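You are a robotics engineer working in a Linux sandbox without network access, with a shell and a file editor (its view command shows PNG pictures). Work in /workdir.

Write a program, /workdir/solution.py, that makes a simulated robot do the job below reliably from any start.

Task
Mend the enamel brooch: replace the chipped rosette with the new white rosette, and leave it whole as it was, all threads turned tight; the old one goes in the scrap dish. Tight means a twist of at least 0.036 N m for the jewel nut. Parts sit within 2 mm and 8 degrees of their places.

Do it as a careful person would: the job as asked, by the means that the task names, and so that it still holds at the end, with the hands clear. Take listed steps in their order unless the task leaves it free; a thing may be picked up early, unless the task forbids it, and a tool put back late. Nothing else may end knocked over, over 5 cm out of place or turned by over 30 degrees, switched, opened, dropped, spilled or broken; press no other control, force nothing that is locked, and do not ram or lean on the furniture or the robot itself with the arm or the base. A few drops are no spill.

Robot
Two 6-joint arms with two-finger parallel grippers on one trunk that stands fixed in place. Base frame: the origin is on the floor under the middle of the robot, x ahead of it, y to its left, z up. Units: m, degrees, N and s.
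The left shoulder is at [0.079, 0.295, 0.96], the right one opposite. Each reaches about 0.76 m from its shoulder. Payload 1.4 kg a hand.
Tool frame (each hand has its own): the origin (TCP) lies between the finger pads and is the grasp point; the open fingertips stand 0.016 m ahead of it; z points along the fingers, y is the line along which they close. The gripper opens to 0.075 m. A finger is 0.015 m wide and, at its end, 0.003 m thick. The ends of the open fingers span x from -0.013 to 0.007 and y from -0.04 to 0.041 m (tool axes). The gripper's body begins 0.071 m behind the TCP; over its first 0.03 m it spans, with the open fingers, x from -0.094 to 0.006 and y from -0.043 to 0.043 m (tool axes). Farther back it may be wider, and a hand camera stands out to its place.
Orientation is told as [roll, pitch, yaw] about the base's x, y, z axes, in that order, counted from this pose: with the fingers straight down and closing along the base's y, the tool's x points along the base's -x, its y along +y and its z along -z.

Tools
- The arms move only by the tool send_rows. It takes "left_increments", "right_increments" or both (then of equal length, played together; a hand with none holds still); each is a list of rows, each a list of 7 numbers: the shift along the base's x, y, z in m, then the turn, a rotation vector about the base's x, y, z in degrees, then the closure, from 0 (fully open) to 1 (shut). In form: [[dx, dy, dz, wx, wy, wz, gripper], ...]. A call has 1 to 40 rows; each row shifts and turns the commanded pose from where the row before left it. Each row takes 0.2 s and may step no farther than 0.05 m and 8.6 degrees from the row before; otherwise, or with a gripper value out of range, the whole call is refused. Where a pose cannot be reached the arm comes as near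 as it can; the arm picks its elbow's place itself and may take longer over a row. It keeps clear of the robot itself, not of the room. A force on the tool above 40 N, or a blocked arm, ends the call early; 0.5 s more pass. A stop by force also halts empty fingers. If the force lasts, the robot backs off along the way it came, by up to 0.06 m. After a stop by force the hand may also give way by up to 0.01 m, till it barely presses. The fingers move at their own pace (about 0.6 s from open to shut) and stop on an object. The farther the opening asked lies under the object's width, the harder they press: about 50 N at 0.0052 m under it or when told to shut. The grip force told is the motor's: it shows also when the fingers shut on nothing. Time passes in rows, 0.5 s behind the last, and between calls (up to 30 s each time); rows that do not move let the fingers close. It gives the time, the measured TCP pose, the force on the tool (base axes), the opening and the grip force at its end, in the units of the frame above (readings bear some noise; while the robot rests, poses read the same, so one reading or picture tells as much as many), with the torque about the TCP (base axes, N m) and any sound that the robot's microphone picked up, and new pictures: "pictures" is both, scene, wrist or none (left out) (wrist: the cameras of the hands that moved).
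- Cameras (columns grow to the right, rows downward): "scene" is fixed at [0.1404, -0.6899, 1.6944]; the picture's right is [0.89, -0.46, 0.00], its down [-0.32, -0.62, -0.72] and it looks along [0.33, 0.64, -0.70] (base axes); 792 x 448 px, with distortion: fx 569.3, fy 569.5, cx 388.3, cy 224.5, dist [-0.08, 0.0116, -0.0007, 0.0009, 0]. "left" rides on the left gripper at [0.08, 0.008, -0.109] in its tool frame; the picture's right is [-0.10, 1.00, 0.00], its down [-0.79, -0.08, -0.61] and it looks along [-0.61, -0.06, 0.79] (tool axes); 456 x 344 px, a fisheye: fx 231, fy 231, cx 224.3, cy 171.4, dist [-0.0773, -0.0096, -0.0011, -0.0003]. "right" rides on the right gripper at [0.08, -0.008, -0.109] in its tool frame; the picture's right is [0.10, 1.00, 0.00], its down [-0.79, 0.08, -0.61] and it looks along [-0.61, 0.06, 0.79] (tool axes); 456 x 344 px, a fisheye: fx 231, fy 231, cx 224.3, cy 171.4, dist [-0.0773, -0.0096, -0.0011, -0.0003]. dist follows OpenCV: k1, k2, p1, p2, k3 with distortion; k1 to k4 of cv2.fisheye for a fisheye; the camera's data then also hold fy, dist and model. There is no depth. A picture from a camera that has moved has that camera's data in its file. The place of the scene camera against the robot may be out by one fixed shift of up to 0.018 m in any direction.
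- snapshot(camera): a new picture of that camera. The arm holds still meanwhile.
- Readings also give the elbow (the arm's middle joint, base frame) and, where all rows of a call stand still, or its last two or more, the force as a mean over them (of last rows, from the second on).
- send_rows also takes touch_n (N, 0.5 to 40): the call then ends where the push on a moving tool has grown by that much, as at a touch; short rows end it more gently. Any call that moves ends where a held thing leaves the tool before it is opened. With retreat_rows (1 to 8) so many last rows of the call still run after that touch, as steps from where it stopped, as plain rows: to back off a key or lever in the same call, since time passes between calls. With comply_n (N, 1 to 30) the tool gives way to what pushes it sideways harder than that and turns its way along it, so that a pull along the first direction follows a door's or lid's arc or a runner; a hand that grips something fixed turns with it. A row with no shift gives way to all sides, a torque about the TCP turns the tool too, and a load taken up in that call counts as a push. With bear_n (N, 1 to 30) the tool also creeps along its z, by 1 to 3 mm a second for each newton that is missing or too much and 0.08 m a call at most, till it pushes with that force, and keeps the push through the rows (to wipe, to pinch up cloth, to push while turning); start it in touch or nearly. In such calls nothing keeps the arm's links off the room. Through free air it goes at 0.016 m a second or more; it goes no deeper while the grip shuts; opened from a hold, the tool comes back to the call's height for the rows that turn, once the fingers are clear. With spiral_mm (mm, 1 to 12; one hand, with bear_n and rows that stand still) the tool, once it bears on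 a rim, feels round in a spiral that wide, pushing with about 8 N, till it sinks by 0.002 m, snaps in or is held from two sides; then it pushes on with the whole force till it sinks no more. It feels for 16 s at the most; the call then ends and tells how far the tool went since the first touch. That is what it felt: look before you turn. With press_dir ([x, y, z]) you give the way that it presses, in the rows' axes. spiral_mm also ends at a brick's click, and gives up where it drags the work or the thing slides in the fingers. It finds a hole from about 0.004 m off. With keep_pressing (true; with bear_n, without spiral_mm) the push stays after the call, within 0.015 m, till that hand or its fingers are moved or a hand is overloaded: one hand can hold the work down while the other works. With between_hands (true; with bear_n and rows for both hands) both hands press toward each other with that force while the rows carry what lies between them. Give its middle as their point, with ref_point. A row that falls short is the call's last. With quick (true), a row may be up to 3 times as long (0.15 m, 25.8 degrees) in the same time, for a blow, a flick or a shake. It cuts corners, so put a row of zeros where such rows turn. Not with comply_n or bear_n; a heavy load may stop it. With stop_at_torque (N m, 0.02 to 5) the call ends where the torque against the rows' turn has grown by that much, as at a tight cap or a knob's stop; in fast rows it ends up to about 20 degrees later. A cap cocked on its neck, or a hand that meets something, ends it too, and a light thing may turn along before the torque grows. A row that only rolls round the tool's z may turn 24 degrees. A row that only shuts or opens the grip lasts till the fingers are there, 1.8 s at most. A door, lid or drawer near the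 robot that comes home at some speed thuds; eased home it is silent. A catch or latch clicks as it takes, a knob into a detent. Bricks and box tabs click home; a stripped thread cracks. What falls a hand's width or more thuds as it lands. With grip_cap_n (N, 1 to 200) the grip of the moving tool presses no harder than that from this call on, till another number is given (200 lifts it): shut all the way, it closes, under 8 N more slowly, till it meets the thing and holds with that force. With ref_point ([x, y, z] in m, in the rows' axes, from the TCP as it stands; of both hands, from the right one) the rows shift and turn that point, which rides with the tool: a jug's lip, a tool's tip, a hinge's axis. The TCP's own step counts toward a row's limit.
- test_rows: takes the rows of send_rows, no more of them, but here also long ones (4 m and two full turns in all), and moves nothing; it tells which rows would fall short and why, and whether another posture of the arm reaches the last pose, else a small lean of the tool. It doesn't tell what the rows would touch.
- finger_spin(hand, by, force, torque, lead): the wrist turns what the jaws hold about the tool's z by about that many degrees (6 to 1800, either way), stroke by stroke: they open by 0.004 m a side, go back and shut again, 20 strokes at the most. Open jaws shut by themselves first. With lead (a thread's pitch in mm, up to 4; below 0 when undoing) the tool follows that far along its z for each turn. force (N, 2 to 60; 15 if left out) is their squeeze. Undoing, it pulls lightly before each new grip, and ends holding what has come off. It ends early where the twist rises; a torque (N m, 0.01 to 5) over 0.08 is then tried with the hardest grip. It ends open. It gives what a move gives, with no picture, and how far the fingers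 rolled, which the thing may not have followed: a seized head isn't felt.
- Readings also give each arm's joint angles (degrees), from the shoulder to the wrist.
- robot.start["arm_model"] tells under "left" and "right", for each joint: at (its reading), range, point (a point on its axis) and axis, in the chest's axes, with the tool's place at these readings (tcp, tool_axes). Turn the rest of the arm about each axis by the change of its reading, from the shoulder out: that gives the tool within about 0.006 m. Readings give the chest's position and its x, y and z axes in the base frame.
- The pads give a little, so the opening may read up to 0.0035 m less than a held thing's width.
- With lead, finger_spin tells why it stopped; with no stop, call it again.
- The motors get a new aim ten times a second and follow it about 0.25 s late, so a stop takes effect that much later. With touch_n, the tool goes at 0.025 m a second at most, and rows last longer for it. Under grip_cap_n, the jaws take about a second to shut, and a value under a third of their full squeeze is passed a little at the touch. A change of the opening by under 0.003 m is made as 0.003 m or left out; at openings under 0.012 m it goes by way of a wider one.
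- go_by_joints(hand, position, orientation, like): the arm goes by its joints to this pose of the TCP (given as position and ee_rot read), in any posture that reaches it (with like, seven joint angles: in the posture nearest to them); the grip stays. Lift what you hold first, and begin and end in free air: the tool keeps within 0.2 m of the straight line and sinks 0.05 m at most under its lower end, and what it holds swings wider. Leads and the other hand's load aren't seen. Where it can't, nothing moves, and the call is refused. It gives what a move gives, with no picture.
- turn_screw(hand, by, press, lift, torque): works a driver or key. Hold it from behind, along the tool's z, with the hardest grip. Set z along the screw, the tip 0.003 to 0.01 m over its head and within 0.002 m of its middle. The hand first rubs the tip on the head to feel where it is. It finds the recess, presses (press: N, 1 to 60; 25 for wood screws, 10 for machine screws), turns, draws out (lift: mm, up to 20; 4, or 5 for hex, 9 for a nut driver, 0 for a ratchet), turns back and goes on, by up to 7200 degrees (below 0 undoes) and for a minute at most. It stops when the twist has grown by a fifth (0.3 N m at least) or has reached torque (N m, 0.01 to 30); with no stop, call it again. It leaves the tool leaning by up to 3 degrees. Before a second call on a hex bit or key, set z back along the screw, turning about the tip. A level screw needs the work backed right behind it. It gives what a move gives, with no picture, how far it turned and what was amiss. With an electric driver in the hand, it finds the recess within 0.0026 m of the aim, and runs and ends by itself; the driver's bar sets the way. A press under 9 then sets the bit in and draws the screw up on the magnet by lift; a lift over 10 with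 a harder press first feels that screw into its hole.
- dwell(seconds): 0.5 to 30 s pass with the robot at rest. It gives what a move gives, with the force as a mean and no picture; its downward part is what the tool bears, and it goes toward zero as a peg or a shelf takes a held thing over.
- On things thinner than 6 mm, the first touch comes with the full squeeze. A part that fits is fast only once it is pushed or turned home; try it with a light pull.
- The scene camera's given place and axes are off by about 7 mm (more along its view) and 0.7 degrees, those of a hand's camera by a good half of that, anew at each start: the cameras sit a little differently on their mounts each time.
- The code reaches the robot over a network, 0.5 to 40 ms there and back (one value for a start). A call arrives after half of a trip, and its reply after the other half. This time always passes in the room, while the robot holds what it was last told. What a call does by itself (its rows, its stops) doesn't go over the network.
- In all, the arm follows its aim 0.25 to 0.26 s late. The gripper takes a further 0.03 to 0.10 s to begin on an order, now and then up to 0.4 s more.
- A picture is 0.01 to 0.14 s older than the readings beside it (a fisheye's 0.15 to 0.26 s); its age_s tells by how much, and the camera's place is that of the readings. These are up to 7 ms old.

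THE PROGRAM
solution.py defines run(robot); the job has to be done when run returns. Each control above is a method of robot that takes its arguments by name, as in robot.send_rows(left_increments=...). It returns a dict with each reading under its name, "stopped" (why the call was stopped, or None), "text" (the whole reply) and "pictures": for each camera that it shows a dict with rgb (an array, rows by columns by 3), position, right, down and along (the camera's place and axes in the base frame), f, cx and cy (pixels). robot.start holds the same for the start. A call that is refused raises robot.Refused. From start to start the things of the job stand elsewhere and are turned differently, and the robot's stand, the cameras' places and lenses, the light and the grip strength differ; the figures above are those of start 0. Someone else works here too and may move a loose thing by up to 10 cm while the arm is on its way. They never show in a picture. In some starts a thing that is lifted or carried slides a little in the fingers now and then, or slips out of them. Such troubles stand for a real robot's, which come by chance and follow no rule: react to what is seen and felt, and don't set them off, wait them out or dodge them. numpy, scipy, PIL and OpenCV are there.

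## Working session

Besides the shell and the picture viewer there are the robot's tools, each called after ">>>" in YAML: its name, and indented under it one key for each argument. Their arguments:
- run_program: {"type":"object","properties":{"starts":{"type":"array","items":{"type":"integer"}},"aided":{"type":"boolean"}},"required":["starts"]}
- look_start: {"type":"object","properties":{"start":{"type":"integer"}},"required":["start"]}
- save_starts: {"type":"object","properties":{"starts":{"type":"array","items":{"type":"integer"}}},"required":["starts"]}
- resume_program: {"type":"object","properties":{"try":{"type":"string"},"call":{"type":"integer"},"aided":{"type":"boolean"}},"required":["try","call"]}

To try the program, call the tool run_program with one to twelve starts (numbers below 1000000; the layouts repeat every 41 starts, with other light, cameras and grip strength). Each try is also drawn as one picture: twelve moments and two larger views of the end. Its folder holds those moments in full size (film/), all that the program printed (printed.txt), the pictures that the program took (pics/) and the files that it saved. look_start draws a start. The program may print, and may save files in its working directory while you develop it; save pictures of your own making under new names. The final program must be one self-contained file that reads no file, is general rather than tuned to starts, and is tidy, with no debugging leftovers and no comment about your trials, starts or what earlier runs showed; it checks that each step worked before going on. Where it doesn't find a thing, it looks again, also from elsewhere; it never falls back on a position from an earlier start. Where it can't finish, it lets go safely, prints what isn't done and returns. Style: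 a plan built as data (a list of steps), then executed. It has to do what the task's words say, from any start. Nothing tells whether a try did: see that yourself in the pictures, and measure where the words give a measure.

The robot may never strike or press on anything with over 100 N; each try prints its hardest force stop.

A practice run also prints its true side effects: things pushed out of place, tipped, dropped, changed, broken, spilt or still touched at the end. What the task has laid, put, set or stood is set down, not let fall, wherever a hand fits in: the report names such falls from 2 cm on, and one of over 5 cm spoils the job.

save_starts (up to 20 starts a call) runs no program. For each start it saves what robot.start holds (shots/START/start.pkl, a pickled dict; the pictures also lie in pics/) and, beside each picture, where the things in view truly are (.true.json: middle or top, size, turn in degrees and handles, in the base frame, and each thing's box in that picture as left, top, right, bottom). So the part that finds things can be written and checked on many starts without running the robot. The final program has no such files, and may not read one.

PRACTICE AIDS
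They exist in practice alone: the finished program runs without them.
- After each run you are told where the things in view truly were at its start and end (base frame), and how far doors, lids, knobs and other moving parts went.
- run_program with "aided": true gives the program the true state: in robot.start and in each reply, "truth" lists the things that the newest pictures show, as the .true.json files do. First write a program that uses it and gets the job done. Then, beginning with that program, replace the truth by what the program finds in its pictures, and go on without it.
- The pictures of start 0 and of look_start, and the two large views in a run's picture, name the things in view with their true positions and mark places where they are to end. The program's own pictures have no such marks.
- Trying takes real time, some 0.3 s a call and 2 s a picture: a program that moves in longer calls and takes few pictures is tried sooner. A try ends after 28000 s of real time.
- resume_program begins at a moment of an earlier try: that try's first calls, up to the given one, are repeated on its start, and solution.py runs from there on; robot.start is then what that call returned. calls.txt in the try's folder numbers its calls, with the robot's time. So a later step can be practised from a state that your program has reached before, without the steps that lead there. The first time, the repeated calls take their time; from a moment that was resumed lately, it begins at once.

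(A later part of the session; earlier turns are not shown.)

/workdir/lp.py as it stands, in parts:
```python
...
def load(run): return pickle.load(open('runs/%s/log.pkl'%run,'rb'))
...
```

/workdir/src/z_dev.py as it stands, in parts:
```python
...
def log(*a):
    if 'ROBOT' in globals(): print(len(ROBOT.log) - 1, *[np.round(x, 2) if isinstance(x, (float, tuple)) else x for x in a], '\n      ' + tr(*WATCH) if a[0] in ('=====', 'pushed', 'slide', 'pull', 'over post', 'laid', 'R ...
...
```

```bash
cd /workdir && cat > ty.py <<'EOF'
import sys,pickle,numpy as np
run,a,b=sys.argv[1],int(sys.argv[2]),int(sys.argv[3])
L=pickle.load(open(f'runs/{run}/log.pkl','rb')); last=None
B=np.array([t for t in L[0][2]['truth'] if t['name']=='brooch board'][0]['centre'])-[0,0,.007]
for i in range(a,min(b+1,len(L))):
    n,k,o=L[i]
    if isinstance(o,dict) and o.get('truth'):
        s=' | '.join('%s %s y%d t%s'%(t['name'].split()[-1 if t['name'].startswith(('brooch','scrap')) else 0],np.round((t['centre']-B)*1e3).astype(int).tolist(),t.get('yaw'),t.get('tilt')) for w in sys.argv[4].split(',') for t in o['truth'] if t['name'].startswith(w) and 'centre' in t)
        if s!=last: print(i,s)
        last=s
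EOF
python3 ty.py 026_start15 590 712 "jewel,yellow,pink,new,brooch back"; grep TURN runs/026_start15/printed.txt | tail -14 | sed -E 's/ +/ /g' | cut -c1-130
```

```text
590 jewel [1, -1, 55] y21 t2 | yellow [1, 0, 42] y-91 t2 | pink [1, 0, 36] y-91 t2 | new [0, 0, 31] y-89 t2 | back [-11, -1, 34] y-88 t2
591 jewel [0, 0, 54] y-96 t1 | yellow [0, 0, 41] y-94 t1 | pink [0, 0, 36] y-94 t1 | new [0, 0, 30] y-92 t1 | back [-11, 0, 33] y-91 t1
593 jewel [0, 0, 57] y-96 t1 | yellow [0, 0, 44] y-94 t1 | pink [0, 0, 38] y-94 t1 | new [0, 0, 33] y-92 t1 | back [-11, 0, 35] y-91 t1
594 jewel [0, 0, 58] y-96 t1 | yellow [0, 0, 45] y-94 t1 | pink [0, 0, 39] y-94 t1 | new [0, 0, 33] y-92 t1 | back [-11, 0, 36] y-91 t1
595 jewel [0, 0, 58] y-96 t1 | yellow [0, 0, 45] y-93 t1 | pink [0, 0, 40] y-93 t1 | new [0, 0, 34] y-91 t1 | back [-11, 0, 37] y-91 t1
597 jewel [0, 0, 54] y-96 t0 | yellow [0, 0, 41] y-93 t0 | pink [0, 0, 35] y-94 t0 | new [0, 0, 30] y-91 t0 | back [-11, 0, 32] y-91 t0
598 jewel [0, 0, 54] y-97 t0 | yellow [0, 0, 41] y-93 t0 | pink [0, 0, 35] y-94 t0 | new [0, 0, 30] y-92 t0 | back [-11, 0, 32] y-91 t0
599 jewel [0, 0, 54] y-97 t0 | yellow [0, 0, 41] y-93 t0 | pink [0, 0, 35] y-94 t0 | new [0, 1, 30] y-92 t0 | back [-11, 0, 32] y-91 t0
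600 jewel [0, 0, 54] y-97 t0 | yellow [0, 1, 41] y-93 t0 | pink [1, 1, 35] y-94 t0 | new [0, 1, 30] y-92 t0 | back [-11, 0, 32] y-91 t0
602 jewel [0, 0, 54] y-97 t0 | yellow [0, 0, 41] y-93 t0 | pink [0, 1, 35] y-94 t0 | new [0, 1, 30] y-92 t0 | back [-11, 0, 32] y-91 t0
611 jewel [1, 0, 54] y-94 t0 | yellow [1, 0, 41] y-93 t0 | pink [1, 0, 35] y-93 t0 | new [0, 0, 30] y-91 t0 | back [-11, 0, 32] y-90 t0
612 jewel [0, 1, 54] y86 t1 | yellow [0, 1, 41] y-94 t1 | pink [0, 1, 36] y-94 t1 | new [0, 1, 30] y-92 t1 | back [-11, 1, 33] y-91 t1
613 jewel [0, 0, 54] y86 t0 | yellow [0, 1, 41] y-94 t0 | pink [0, 1, 35] y-94 t0 | new [0, 1, 30] y-92 t0 | back [-11, 0, 32] y-91 t0
619 jewel [0, 0, 54] y86 t0 | yellow [0, 0, 41] y-94 t0 | pink [0, 0, 35] y-94 t0 | new [0, 0, 30] y-92 t0 | back [-11, 0, 32] y-91 t0
620 jewel [0, 0, 53] y-94 t1 | yellow [0, 1, 41] y-94 t1 | pink [0, 1, 36] y-95 t1 | new [0, 1, 30] y-92 t1 | back [-11, 1, 33] y-91 t1
621 jewel [0, 0, 53] y-94 t0 | yellow [0, 0, 41] y-94 t0 | pink [0, 1, 35] y-94 t0 | new [0, 1, 30] y-92 t0 | back [-11, 0, 32] y-91 t0
628 jewel [1, 0, 53] y-94 t0 | yellow [0, 0, 41] y-94 t0 | pink [0, 0, 35] y-94 t0 | new [0, 0, 30] y-92 t0 | back [-11, 0, 32] y-90 t0
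629 jewel [0, 1, 53] y87 t1 | yellow [0, 1, 41] y-95 t1 | pink [0, 1, 36] y-95 t1 | new [0, 1, 30] y-93 t1 | back [-11, 1, 33] y-91 t1
630 jewel [0, 0, 53] y87 t0 | yellow [0, 1, 41] y-95 t0 | pink [0, 1, 35] y-95 t0 | new [0, 1, 30] y-92 t0 | back [-11, 0, 32] y-91 t0
635 jewel [1, 0, 53] y87 t1 | yellow [1, 0, 41] y-92 t1 | pink [1, 0, 36] y-93 t1 | new [1, 0, 30] y-90 t1 | back [-11, 0, 33] y-90 t1
636 jewel [0, 1, 56] y-93 t1 | yellow [1, 0, 45] y-93 t1 | pink [1, 0, 39] y-94 t1 | new [0, 0, 33] y-91 t1 | back [-11, 1, 36] y-91 t1
637 jewel [0, 0, 52] y-93 t0 | yellow [1, 0, 41] y-93 t0 | pink [1, 0, 35] y-94 t0 | new [0, 0, 30] y-91 t0 | back [-11, 0, 32] y-91 t0
651 jewel [1, 0, 53] y-95 t0 | yellow [1, 0, 41] y-93 t0 | pink [1, 0, 36] y-93 t0 | new [0, 0, 30] y-91 t0 | back [-11, 0, 33] y-89 t0
652 jewel [1, 1, 53] y86 t1 | yellow [1, 1, 41] y-95 t1 | pink [1, 1, 36] y-95 t1 | new [0, 0, 30] y-93 t1 | back [-11, 0, 33] y-91 t1
653 jewel [0, 0, 52] y86 t0 | yellow [0, 0, 41] y-95 t0 | pink [0, 0, 35] y-95 t0 | new [0, 0, 30] y-93 t0 | back [-11, 0, 32] y-91 t0
658 jewel [1, 0, 52] y85 t1 | yellow [1, -1, 41] y-94 t1 | pink [1, 0, 36] y-94 t1 | new [1, -1, 30] y-92 t1 | back [-10, 0, 33] y-90 t1
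659 jewel [0, 1, 52] y-95 t1 | yellow [1, 0, 41] y-95 t1 | pink [1, 0, 36] y-96 t1 | new [1, 0, 30] y-93 t1 | back [-11, 1, 33] y-91 t1
660 jewel [0, 0, 52] y-95 t0 | yellow [1, 0, 41] y-95 t0 | pink [1, 0, 35] y-96 t0 | new [1, 0, 30] y-93 t0 | back [-11, 0, 32] y-91 t0
666 jewel [1, 0, 52] y-94 t0 | yellow [1, 0, 41] y-95 t0 | pink [1, 0, 36] y-95 t0 | new [1, 0, 30] y-93 t0 | back [-11, 0, 33] y-90 t0
667 jewel [0, 1, 54] y86 t1 | yellow [1, 1, 43] y-96 t1 | pink [1, 1, 38] y-97 t1 | new [0, 0, 32] y-95 t1 | back [-11, 1, 35] y-91 t1
668 jewel [0, 0, 51] y86 t0 | yellow [0, 0, 41] y-96 t0 | pink [0, 0, 35] y-97 t0 | new [0, 0, 30] y-95 t0 | back [-11, 0, 32] y-91 t0
674 jewel [1, 0, 52] y86 t0 | yellow [0, 0, 41] y-96 t0 | pink [1, 0, 35] y-97 t0 | new [0, 0, 30] y-94 t0 | back [-11, 0, 33] y-91 t0
675 jewel [0, 1, 54] y-93 t1 | yellow [0, 1, 44] y-96 t1 | pink [0, 1, 38] y-97 t1 | new [0, 0, 32] y-95 t1 | back [-11, 1, 35] y-91 t1
676 jewel [0, 0, 51] y-93 t0 | yellow [0, 0, 41] y-96 t0 | pink [0, 0, 35] y-97 t0 | new [0, 0, 30] y-95 t0 | back [-11, 0, 32] y-91 t0
683 jewel [1, 0, 51] y-94 t0 | yellow [0, 0, 41] y-96 t0 | pink [1, 0, 36] y-97 t0 | new [0, 0, 30] y-94 t0 | back [-11, 0, 32] y-90 t0
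684 jewel [0, 1, 54] y86 t1 | yellow [0, 1, 44] y-97 t1 | pink [0, 1, 38] y-98 t1 | new [0, 1, 33] y-96 t1 | back [-11, 1, 35] y-91 t1
685 jewel [0, 0, 51] y87 t0 | yellow [0, 1, 41] y-97 t0 | pink [0, 1, 35] y-98 t0 | new [0, 1, 30] y-96 t0 | back [-11, 0, 32] y-91 t0
692 jewel [1, 0, 51] y87 t0 | yellow [1, 0, 41] y-97 t0 | pink [1, 0, 36] y-97 t0 | new [1, 0, 30] y-95 t0 | back [-11, 0, 33] y-91 t0
693 jewel [0, 1, 51] y-93 t1 | yellow [1, 0, 42] y-98 t1 | pink [1, 1, 36] y-98 t1 | new [0, 0, 31] y-96 t1 | back [-11, 1, 33] y-91 t1
694 jewel [0, 0, 50] y-93 t0 | yellow [1, 0, 41] y-98 t0 | pink [1, 0, 35] y-98 t0 | new [0, 0, 30] y-96 t0 | back [-11, 0, 32] y-91 t0
699 jewel [0, 0, 51] y-96 t0 | yellow [1, 0, 41] y-97 t0 | pink [1, 0, 36] y-98 t0 | new [0, 0, 30] y-96 t0 | back [-11, 0, 33] y-89 t0
700 jewel [0, 1, 51] y84 t1 | yellow [1, 1, 42] y-100 t1 | pink [0, 1, 37] y-100 t1 | new [0, 1, 31] y-98 t1 | back [-11, 1, 34] y-91 t1
701 jewel [0, 0, 50] y84 t0 | yellow [0, 0, 41] y-99 t0 | pink [0, 0, 35] y-100 t0 | new [0, 0, 30] y-98 t0 | back [-11, 0, 32] y-91 t0
707 jewel [1, -1, 51] y84 t1 | yellow [1, 0, 41] y-99 t1 | pink [0, 0, 36] y-100 t1 | new [0, 0, 30] y-97 t1 | back [-11, 0, 33] y-90 t1
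708 jewel [0, 0, 50] y11 t0 | yellow [0, 0, 41] y-101 t0 | pink [0, 0, 35] y-100 t0 | new [0, 0, 30] y-98 t0 | back [-11, 0, 32] y-91 t0
709 jewel [0, -1, 50] y12 t0 | yellow [0, 0, 41] y-100 t0 | pink [0, 0, 35] y-100 t0 | new [0, 0, 30] y-97 t0 | back [-11, 0, 32] y-90 t0
163 TURN 180.0 gone 179.7 screwed -89 tip [ 0.51 -1.39 53.37] F [ 0. 0.2 -1.1] T [-0.04 0.02 0.03] open 12.8 grip 16.5 cmd-q [-0.1
591 TURN -117.4 gone -117.0 screwed 117 tip [-0.3 -0.36 50.17] F [-1.2 0.7 -1. ] T [-0.05 -0.02 0.01] open 12.5 grip 11.8 cmd-q [-
612 TURN -180.0 gone -179.7 screwed 297 tip [ 0.53 0.04 50.3 ] F [-2.3 1.1 0. ] T [-0.04 -0.06 0. ] open 12.5 grip 14.5 cmd-q [ 0.
620 TURN -180.0 gone -179.6 screwed 476 tip [ 1.35 -0.17 49.53] F [-1. 0. -0.7] T [ 0. -0.05 0.05] open 12.5 grip 17.1 cmd-q [ 0.1
629 TURN -180.0 gone -179.5 screwed 656 tip [ 0.91 0.05 50.03] F [ 0.2 -0.2 -0.1] T [-0.01 -0.03 0.06] open 12.5 grip 16.2 cmd-q [
636 TURN -180.0 gone -179.7 screwed 836 tip [ 0.42 0.14 51.64] F [-0.5 0.4 -0.2] T [-0.04 0.02 -0.01] open 12.5 grip 16.3 cmd-q [ 
652 TURN -180.0 gone -179.6 screwed 1015 tip [ 1.22 0.27 49.45] F [ 0.2 -0.1 0.3] T [ 0. -0.01 0.01] open 12.5 grip 15.8 cmd-q [ 0
659 TURN -180.0 gone -179.9 screwed 1195 tip [ 1.03 -0.16 48.66] F [-0.4 -1.1 -0.6] T [0. 0.02 0. ] open 12.5 grip 16.3 cmd-q [ 0.
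667 TURN -180.0 gone -179.6 screwed 1375 tip [-0.09 -0.12 49.62] F [-2.7 1.6 -0.2] T [-0.02 -0.04 -0.01] open 12.5 grip 16.6 cmd-q
675 TURN -180.0 gone -179.6 screwed 1554 tip [ 0.97 -0.79 49.95] F [-1.2 -0.7 0.5] T [0. 0.03 0.06] open 12.5 grip 17.0 cmd-q [ 0.
684 TURN -180.0 gone -179.6 screwed 1734 tip [ 1.26 -0.38 50.14] F [-0.4 -0.2 -0.3] T [-0.06 0.01 -0.01] open 12.5 grip 16.6 cmd-q
693 TURN -180.0 gone -179.7 screwed 1914 tip [ 1.07 -0.04 48.26] F [-0.3 0. -0.1] T [-0.03 -0.01 0.01] open 12.5 grip 10.7 cmd-q [
700 TURN -180.0 gone -179.6 screwed 2093 tip [ 1.19 -0.43 47.6 ] F [ 0.8 -0.5 0.1] T [-0.03 0. 0.05] open 12.5 grip 14.5 cmd-q [ 0
708 TURN -180.0 gone -72.7 screwed 2160 tip [ 2.51 -0.99 46.33] F [0.3 0.7 0.5] T [ 0.02 -0.05 -0.05] open 12.5 grip 16.6 cmd-q [-
```

```bash
cd /workdir && ls && wc -l src/*.py && cat build.sh && cat src/a_base.py src/b_pic.py
```

```text
__pycache__
an1.py
an2.py
an3.py
an4.py
ba.py
body.py
body_unscrew.py
build.sh
cam.py
d1.py
d2.py
dt.py
edges.py
exp
exp_common.py
explore_lib.py
kin.py
lib.py
lp.py
m1.py
m2.py
m3.py
m4.py
m4b.py
mont.py
my
ne.py
offs.py
ov.py
pics
plot.py
r1.py
r2.py
reach.py
rect.py
replay.py
runs
seg.sh
shots
sm.sh
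solution.py
src
src_ctx3
src_ctx4
start0
survey.py
t1.py
t2.py
t3.py
t4.py
t5.py
t6.py
ty.py
   89 src/a_base.py
  171 src/b_pic.py
  133 src/c_board.py
  358 src/d_arm.py
  160 src/e_parts.py
  760 src/f_job.py
   90 src/z_dev.py
 1761 total
#!/bin/bash
cd /workdir; cat src/[a-y]_*.py "$@" src/z_dev.py > solution.py; cat src/[a-y]_*.py > lib.py; python3 -m py_compile solution.py
"""Mend the enamel brooch: swap the chipped rosette for the new one and screw the jewel nut tight.

The arm's readings are too coarse for a 3 mm post, so all places are given in the frame of the
brooch board (origin on the mat under the post, x away from the robot, z up), and the hand camera
measures the hand against that board. Lengths are in metres, angles in degrees.
"""
from contextlib import suppress
from itertools import product

import cv2
import numpy as np
from scipy.spatial.transform import Rotation


class Trouble(Exception):
    """A step could not be done."""


class Setback(Trouble):
    """Something went wrong that a new attempt at the step may mend."""


class Stopped(Setback):
    """The robot ended a move early."""


# ---------------------------------------------------------------- rigid motions

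UP = np.array([0., 0., 1.])
FINGERS_DOWN = np.diag([-1., 1., -1.])


def pose(R=np.eye(3), p=(0, 0, 0)):
    T = np.eye(4)
    T[:3, :3], T[:3, 3] = R, p
    return T


def inv(T):
    return pose(T[:3, :3].T, -T[:3, :3].T @ T[:3, 3])


def apply(T, points):
    return np.asarray(points) @ T[:3, :3].T + T[:3, 3]


def shift(x=0., y=0., z=0.):
    return pose(p=(x, y, z))


def turn(axis, degrees):
    return pose(Rotation.from_euler(axis, degrees, degrees=True).as_matrix())


def rotvec(R):
    return Rotation.from_matrix(R[:3, :3]).as_rotvec()


def twist(d):
    """The small motion [shift, rotation vector in radians] as a pose."""
    return pose(Rotation.from_rotvec(d[3:]).as_matrix(), d[:3])


def untwist(T):
    return np.r_[T[:3, 3], rotvec(T)]


def wrap(angle, period=360.):
    return (angle + period / 2) % period - period / 2


def yaw_of(T):
    return np.degrees(np.arctan2(T[1, 0] - T[0, 1], T[0, 0] + T[1, 1]))


def tilt_of(T):
    return np.degrees(np.arccos(np.clip(T[2, 2], -1, 1)))


def unit(v):
    return v / (np.linalg.norm(v, axis=-1, keepdims=True) + 1e-12)


def ring(angles):
    """Level unit vectors at these angles (radians)."""
    angles = np.asarray(angles, float)
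    return np.stack([np.cos(angles), np.sin(angles), 0 * angles], -1)


# ---------------------------------------------------------------- pictures

class Picture:
    """A picture of a fisheye hand camera. `camera` is its pose in the board's frame, once known."""

    def __init__(self, data, opening):
        self.rgb = data["rgb"].astype(np.float32)
        self.focal = np.array([data["f"], data.get("fy", data["f"])])
        self.middle = np.array([data["cx"], data["cy"]])
        self.dist = np.asarray(data["dist"], float)
        self.opening = opening
        self.camera = None
        self.hidden = np.zeros(self.rgb.shape[:2], bool)      # by the hand
        self.covered = self.hidden                            # the board, by the things on it

    def _bend(self, t):
        k, t2 = self.dist, t * t
        return 1 + t2 * (k[0] + t2 * (k[1] + t2 * (k[2] + t2 * k[3])))

    def project(self, camera, points):
        c = apply(inv(camera), points)
        r = np.hypot(c[..., 0], c[..., 1]) + 1e-12
        t = np.arctan2(r, c[..., 2])
        bent = np.where(t < 1.5, t * self._bend(t), 9.)
        return c[..., :2] * (bent / r)[..., None] * self.focal + self.middle

    def rays(self, pixels):
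        m = (np.asarray(pixels, float) - self.middle) / self.focal
        d = np.hypot(m[..., 0], m[..., 1]) + 1e-12
        t = d
        for _ in range(12):
            t = np.minimum(d / self._bend(t), 1.5)
        return np.concatenate([m * (np.sin(t) / d)[..., None], np.cos(t)[..., None]], -1)

    def on_plane(self, camera, rays, z=0.):
        d = rays @ camera[:3, :3].T
        return camera[:2, 3] + d[..., :2] * ((camera[2, 3] - z) / np.maximum(-d[..., 2], 1e-3))[..., None]

    def sample(self, image, pixels, how=cv2.INTER_CUBIC):
        pixels = np.asarray(pixels, np.float32)
        return cv2.remap(image, pixels[..., 0], pixels[..., 1], how)

    def shows(self, pixels, covered=False):
        size = np.array(self.hidden.shape[::-1])
        ij = np.clip(np.round(pixels).astype(int), 0, size - 1)
        return ~(self.hidden | covered)[ij[..., 1], ij[..., 0]]

    def outline(self, camera, points):
        """Mask of the pixels that the convex body with these corners covers."""
        t = np.linspace(0, 1, 4)[:, None, None, None]
        points = (points[None, :, None] * t + points[None, None, :] * (1 - t)).reshape(-1, 3)
        mask = np.zeros(self.hidden.shape, np.uint8)
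        hull = cv2.convexHull(np.round(self.project(camera, points)).astype(np.int32))
        return cv2.fillConvexPoly(mask, hull, 1) > 0

    def hide_hand(self, mount, margin):
        """Marks the gripper and the dark rim of the lens as showing nothing of the scene."""
        v, u = np.indices(self.hidden.shape)
        mask = np.hypot(u - self.middle[0], v - self.middle[1]) > .98 * self.focal[0]
        mask |= v > self.project(mount, np.array([.008, 0, -.062]))[1]
        for side in (1, -1):
            for body in FINGER_BODIES:
                mask |= self.outline(mount, (body + [0, self.opening / 2, 0]) * [1, side, 1])
        self.hidden = grow(mask, margin)
        self.hidden[:4] = self.hidden[-4:] = self.hidden[:, :4] = self.hidden[:, -4:] = True

    def edge_normals(self, camera, points, outward, along):
        """Where these edge points lie in the picture, and the picture's direction across each edge."""
        uv = self.project(camera, points)
        n = unit((self.project(camera, points + 1e-4 * along) - uv)[:, ::-1] * [1, -1])
        side = ((self.project(camera, points + 1e-4 * outward) - uv) * n).sum(1)
        return uv, n * np.where(side < 0, -1, 1)[:, None]

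    def slopes(self, image, uv, n, reach):
        """The image's rise across each edge, at half-pixel steps up to `reach` pixels to either side."""
        s = np.arange(-reach - 1.5, reach + 1.51, .5)
        across, along = n[:, None] * s[None, :, None], n[:, ::-1] * [1, -1]
        profile = sum(self.sample(image, (uv + k * along)[:, None] + across) for k in (-.8, 0, .8)) / 3
        return s[2:-2], profile[:, 4:] - profile[:, :-4]

    def jacobian(self, camera, points, n):
        """How far the points move along n (pixels) when the camera is moved by a small twist."""
        uv = self.project(camera, points)
        g = np.stack([((self.project(camera, points + 1e-6 * e) - uv) * n).sum(1) for e in np.eye(3)], 1) / 1e-6
        return -np.hstack([g, np.cross(points, g)])

    def balance(self, grey_points):
        """Takes out the colour cast and evens the brightness, by points that are known to be grey."""
        pixels = self.project(self.camera, grey_points)
        pixels = pixels[self.shows(pixels, self.covered)]
        if len(pixels) > 10:
            grey = np.median(self.sample(self.rgb, pixels[None])[0], 0)
            self.rgb = self.rgb * (np.sqrt(100 * grey.mean()) / grey).astype(np.float32)

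    def warmth(self):
        """Near 0 for what is grey or white, over 0.2 for wood and gold."""
        soft = cv2.GaussianBlur(self.rgb, (0, 0), .8)
        return (soft[..., 0] - soft[..., 2]) / (soft[..., 0] + soft[..., 2] + 10)


def grow(mask, pixels):
    kernel = cv2.getStructuringElement(cv2.MORPH_ELLIPSE, (2 * pixels + 1,) * 2)
    return cv2.dilate(mask.astype(np.uint8), kernel) > 0


def peaks(steps, slopes):
    """Place and height of the steepest rise in each row; the height is 0 where there is no peak."""
    rows, k = np.arange(len(slopes)), np.argmax(slopes[:, 1:-1], 1) + 1
    a, b, c = slopes[rows, k - 1], slopes[rows, k], slopes[rows, k + 1]
    place = steps[k] + .25 * np.clip((a - c) / np.minimum(a - 2 * b + c, -1e-6), -2, 2)
    return place, np.where((b >= a) & (b >= c), b, 0)


def robust_step(A, r, weights, scale, prior, pull):
    """Solves A x = r without heeding outliers, against the prior (x + pull)' prior (x + pull)."""
    x = np.zeros(A.shape[1])
    for _ in range(6):
        w = weights / (1 + ((r - A @ x) / scale) ** 2)
        H = A.T @ (A * w[:, None])
        x = np.linalg.solve(H + prior, A.T @ (w * r) - prior @ pull)
    return x, H


# ---------------------------------------------------------------- the camera's place on the hand

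# One finger in the tool's frame, with y counted from its gripping face.
FINGER_BODIES = [
    np.array([[.0065, 0, .0154], [.0065, .003, .0154], [-.006, 0, .0154], [.0055, .0078, -.010],
              [.0055, 0, -.010], [-.027, 0, -.010]]),
    np.array([[.0055, .0078, -.010], [.0055, 0, -.010], [-.027, 0, -.010], [.0055, .034, -.072],
              [.0055, 0, -.072], [-.09, 0, -.072]])]


def finger_edges(opening):
    """Points on the outline of both fingers, with the outward and the lengthwise direction."""
    z, t = np.linspace(.0124, -.0306, 22), np.linspace(0, 1, 16)
    back = np.c_[0 * z + .0055, np.interp(z, [-.0306, -.0102, .0124], [.01607, .0076, .00358]), z]
    face = np.c_[-.0065 - .03 * t, np.interp(t, [0, .35, 1], [-.0002, -.0003, .0008]), .0139 - .036 * t]
    points = np.vstack([back, face, [.0064, .0013, .0154]]) + [0, opening / 2, 0]
    outward = np.repeat([[0, 1., 0], [0, -1, 0], [1, 0, 0]], [22, 16, 1], 0)
    along = np.repeat([[0, .3, -1], [-.6, 0, -.72], [0, 1, 0]], [22, 16, 1], 0)
    return [np.vstack([a, a * [1, -1, 1]]) for a in (points, outward, along)]


def calibrate_mount(pictures, nominal):
    """The camera's pose in the tool's frame, from the outline of the fingers, and its uncertainty."""
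    def contrast(picture, mount, reach):
        points, outward, along = finger_edges(picture.opening)
        uv, n = picture.edge_normals(mount, points, outward, along)
        steps, slopes = picture.slopes(picture.rgb, uv, n, reach)
        return picture.jacobian(mount, points, n), steps, np.linalg.norm(slopes, axis=2)

    line = np.arange(-.013, .0131, .001)
    shifts = np.stack(np.meshgrid(line, line, line), -1).reshape(-1, 3)
    score = -.5 * (shifts ** 2).sum(1) / .0035 ** 2
    for picture in pictures:
        A, steps, slopes = contrast(picture, nominal, 22)
        edge = np.tanh(slopes / 25) - np.tanh(np.roll(slopes, 6, 1) / 25)
        k = np.clip(np.round((shifts @ A[:, :3].T - steps[0]) * 2).astype(int), 0, len(steps) - 1)
        score += edge[np.arange(len(A)), k].sum(1)
    mount = shift(*shifts[np.argmax(score)]) @ nominal
    prior = np.diag([1 / .0035 ** 2] * 3 + [1 / .005 ** 2] * 3) * .5 ** 2
    for reach, scale in ((4, 1.5), (3, .8), (2, .5), (2, .3), (2, .3)):
        found = [contrast(picture, mount, reach) for picture in pictures]
        r, height = np.hstack([peaks(steps, slopes) for _, steps, slopes in found])
        weights = (height > 9) * height ** 2 / (height ** 2 + 25 ** 2)
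        x, H = robust_step(np.vstack([f[0] for f in found]), r, weights, scale, prior, untwist(mount @ inv(nominal)))
        mount = twist(x) @ mount
    return mount, .5 * np.sqrt(np.trace(np.linalg.inv(H + prior)[:3, :3]))
```

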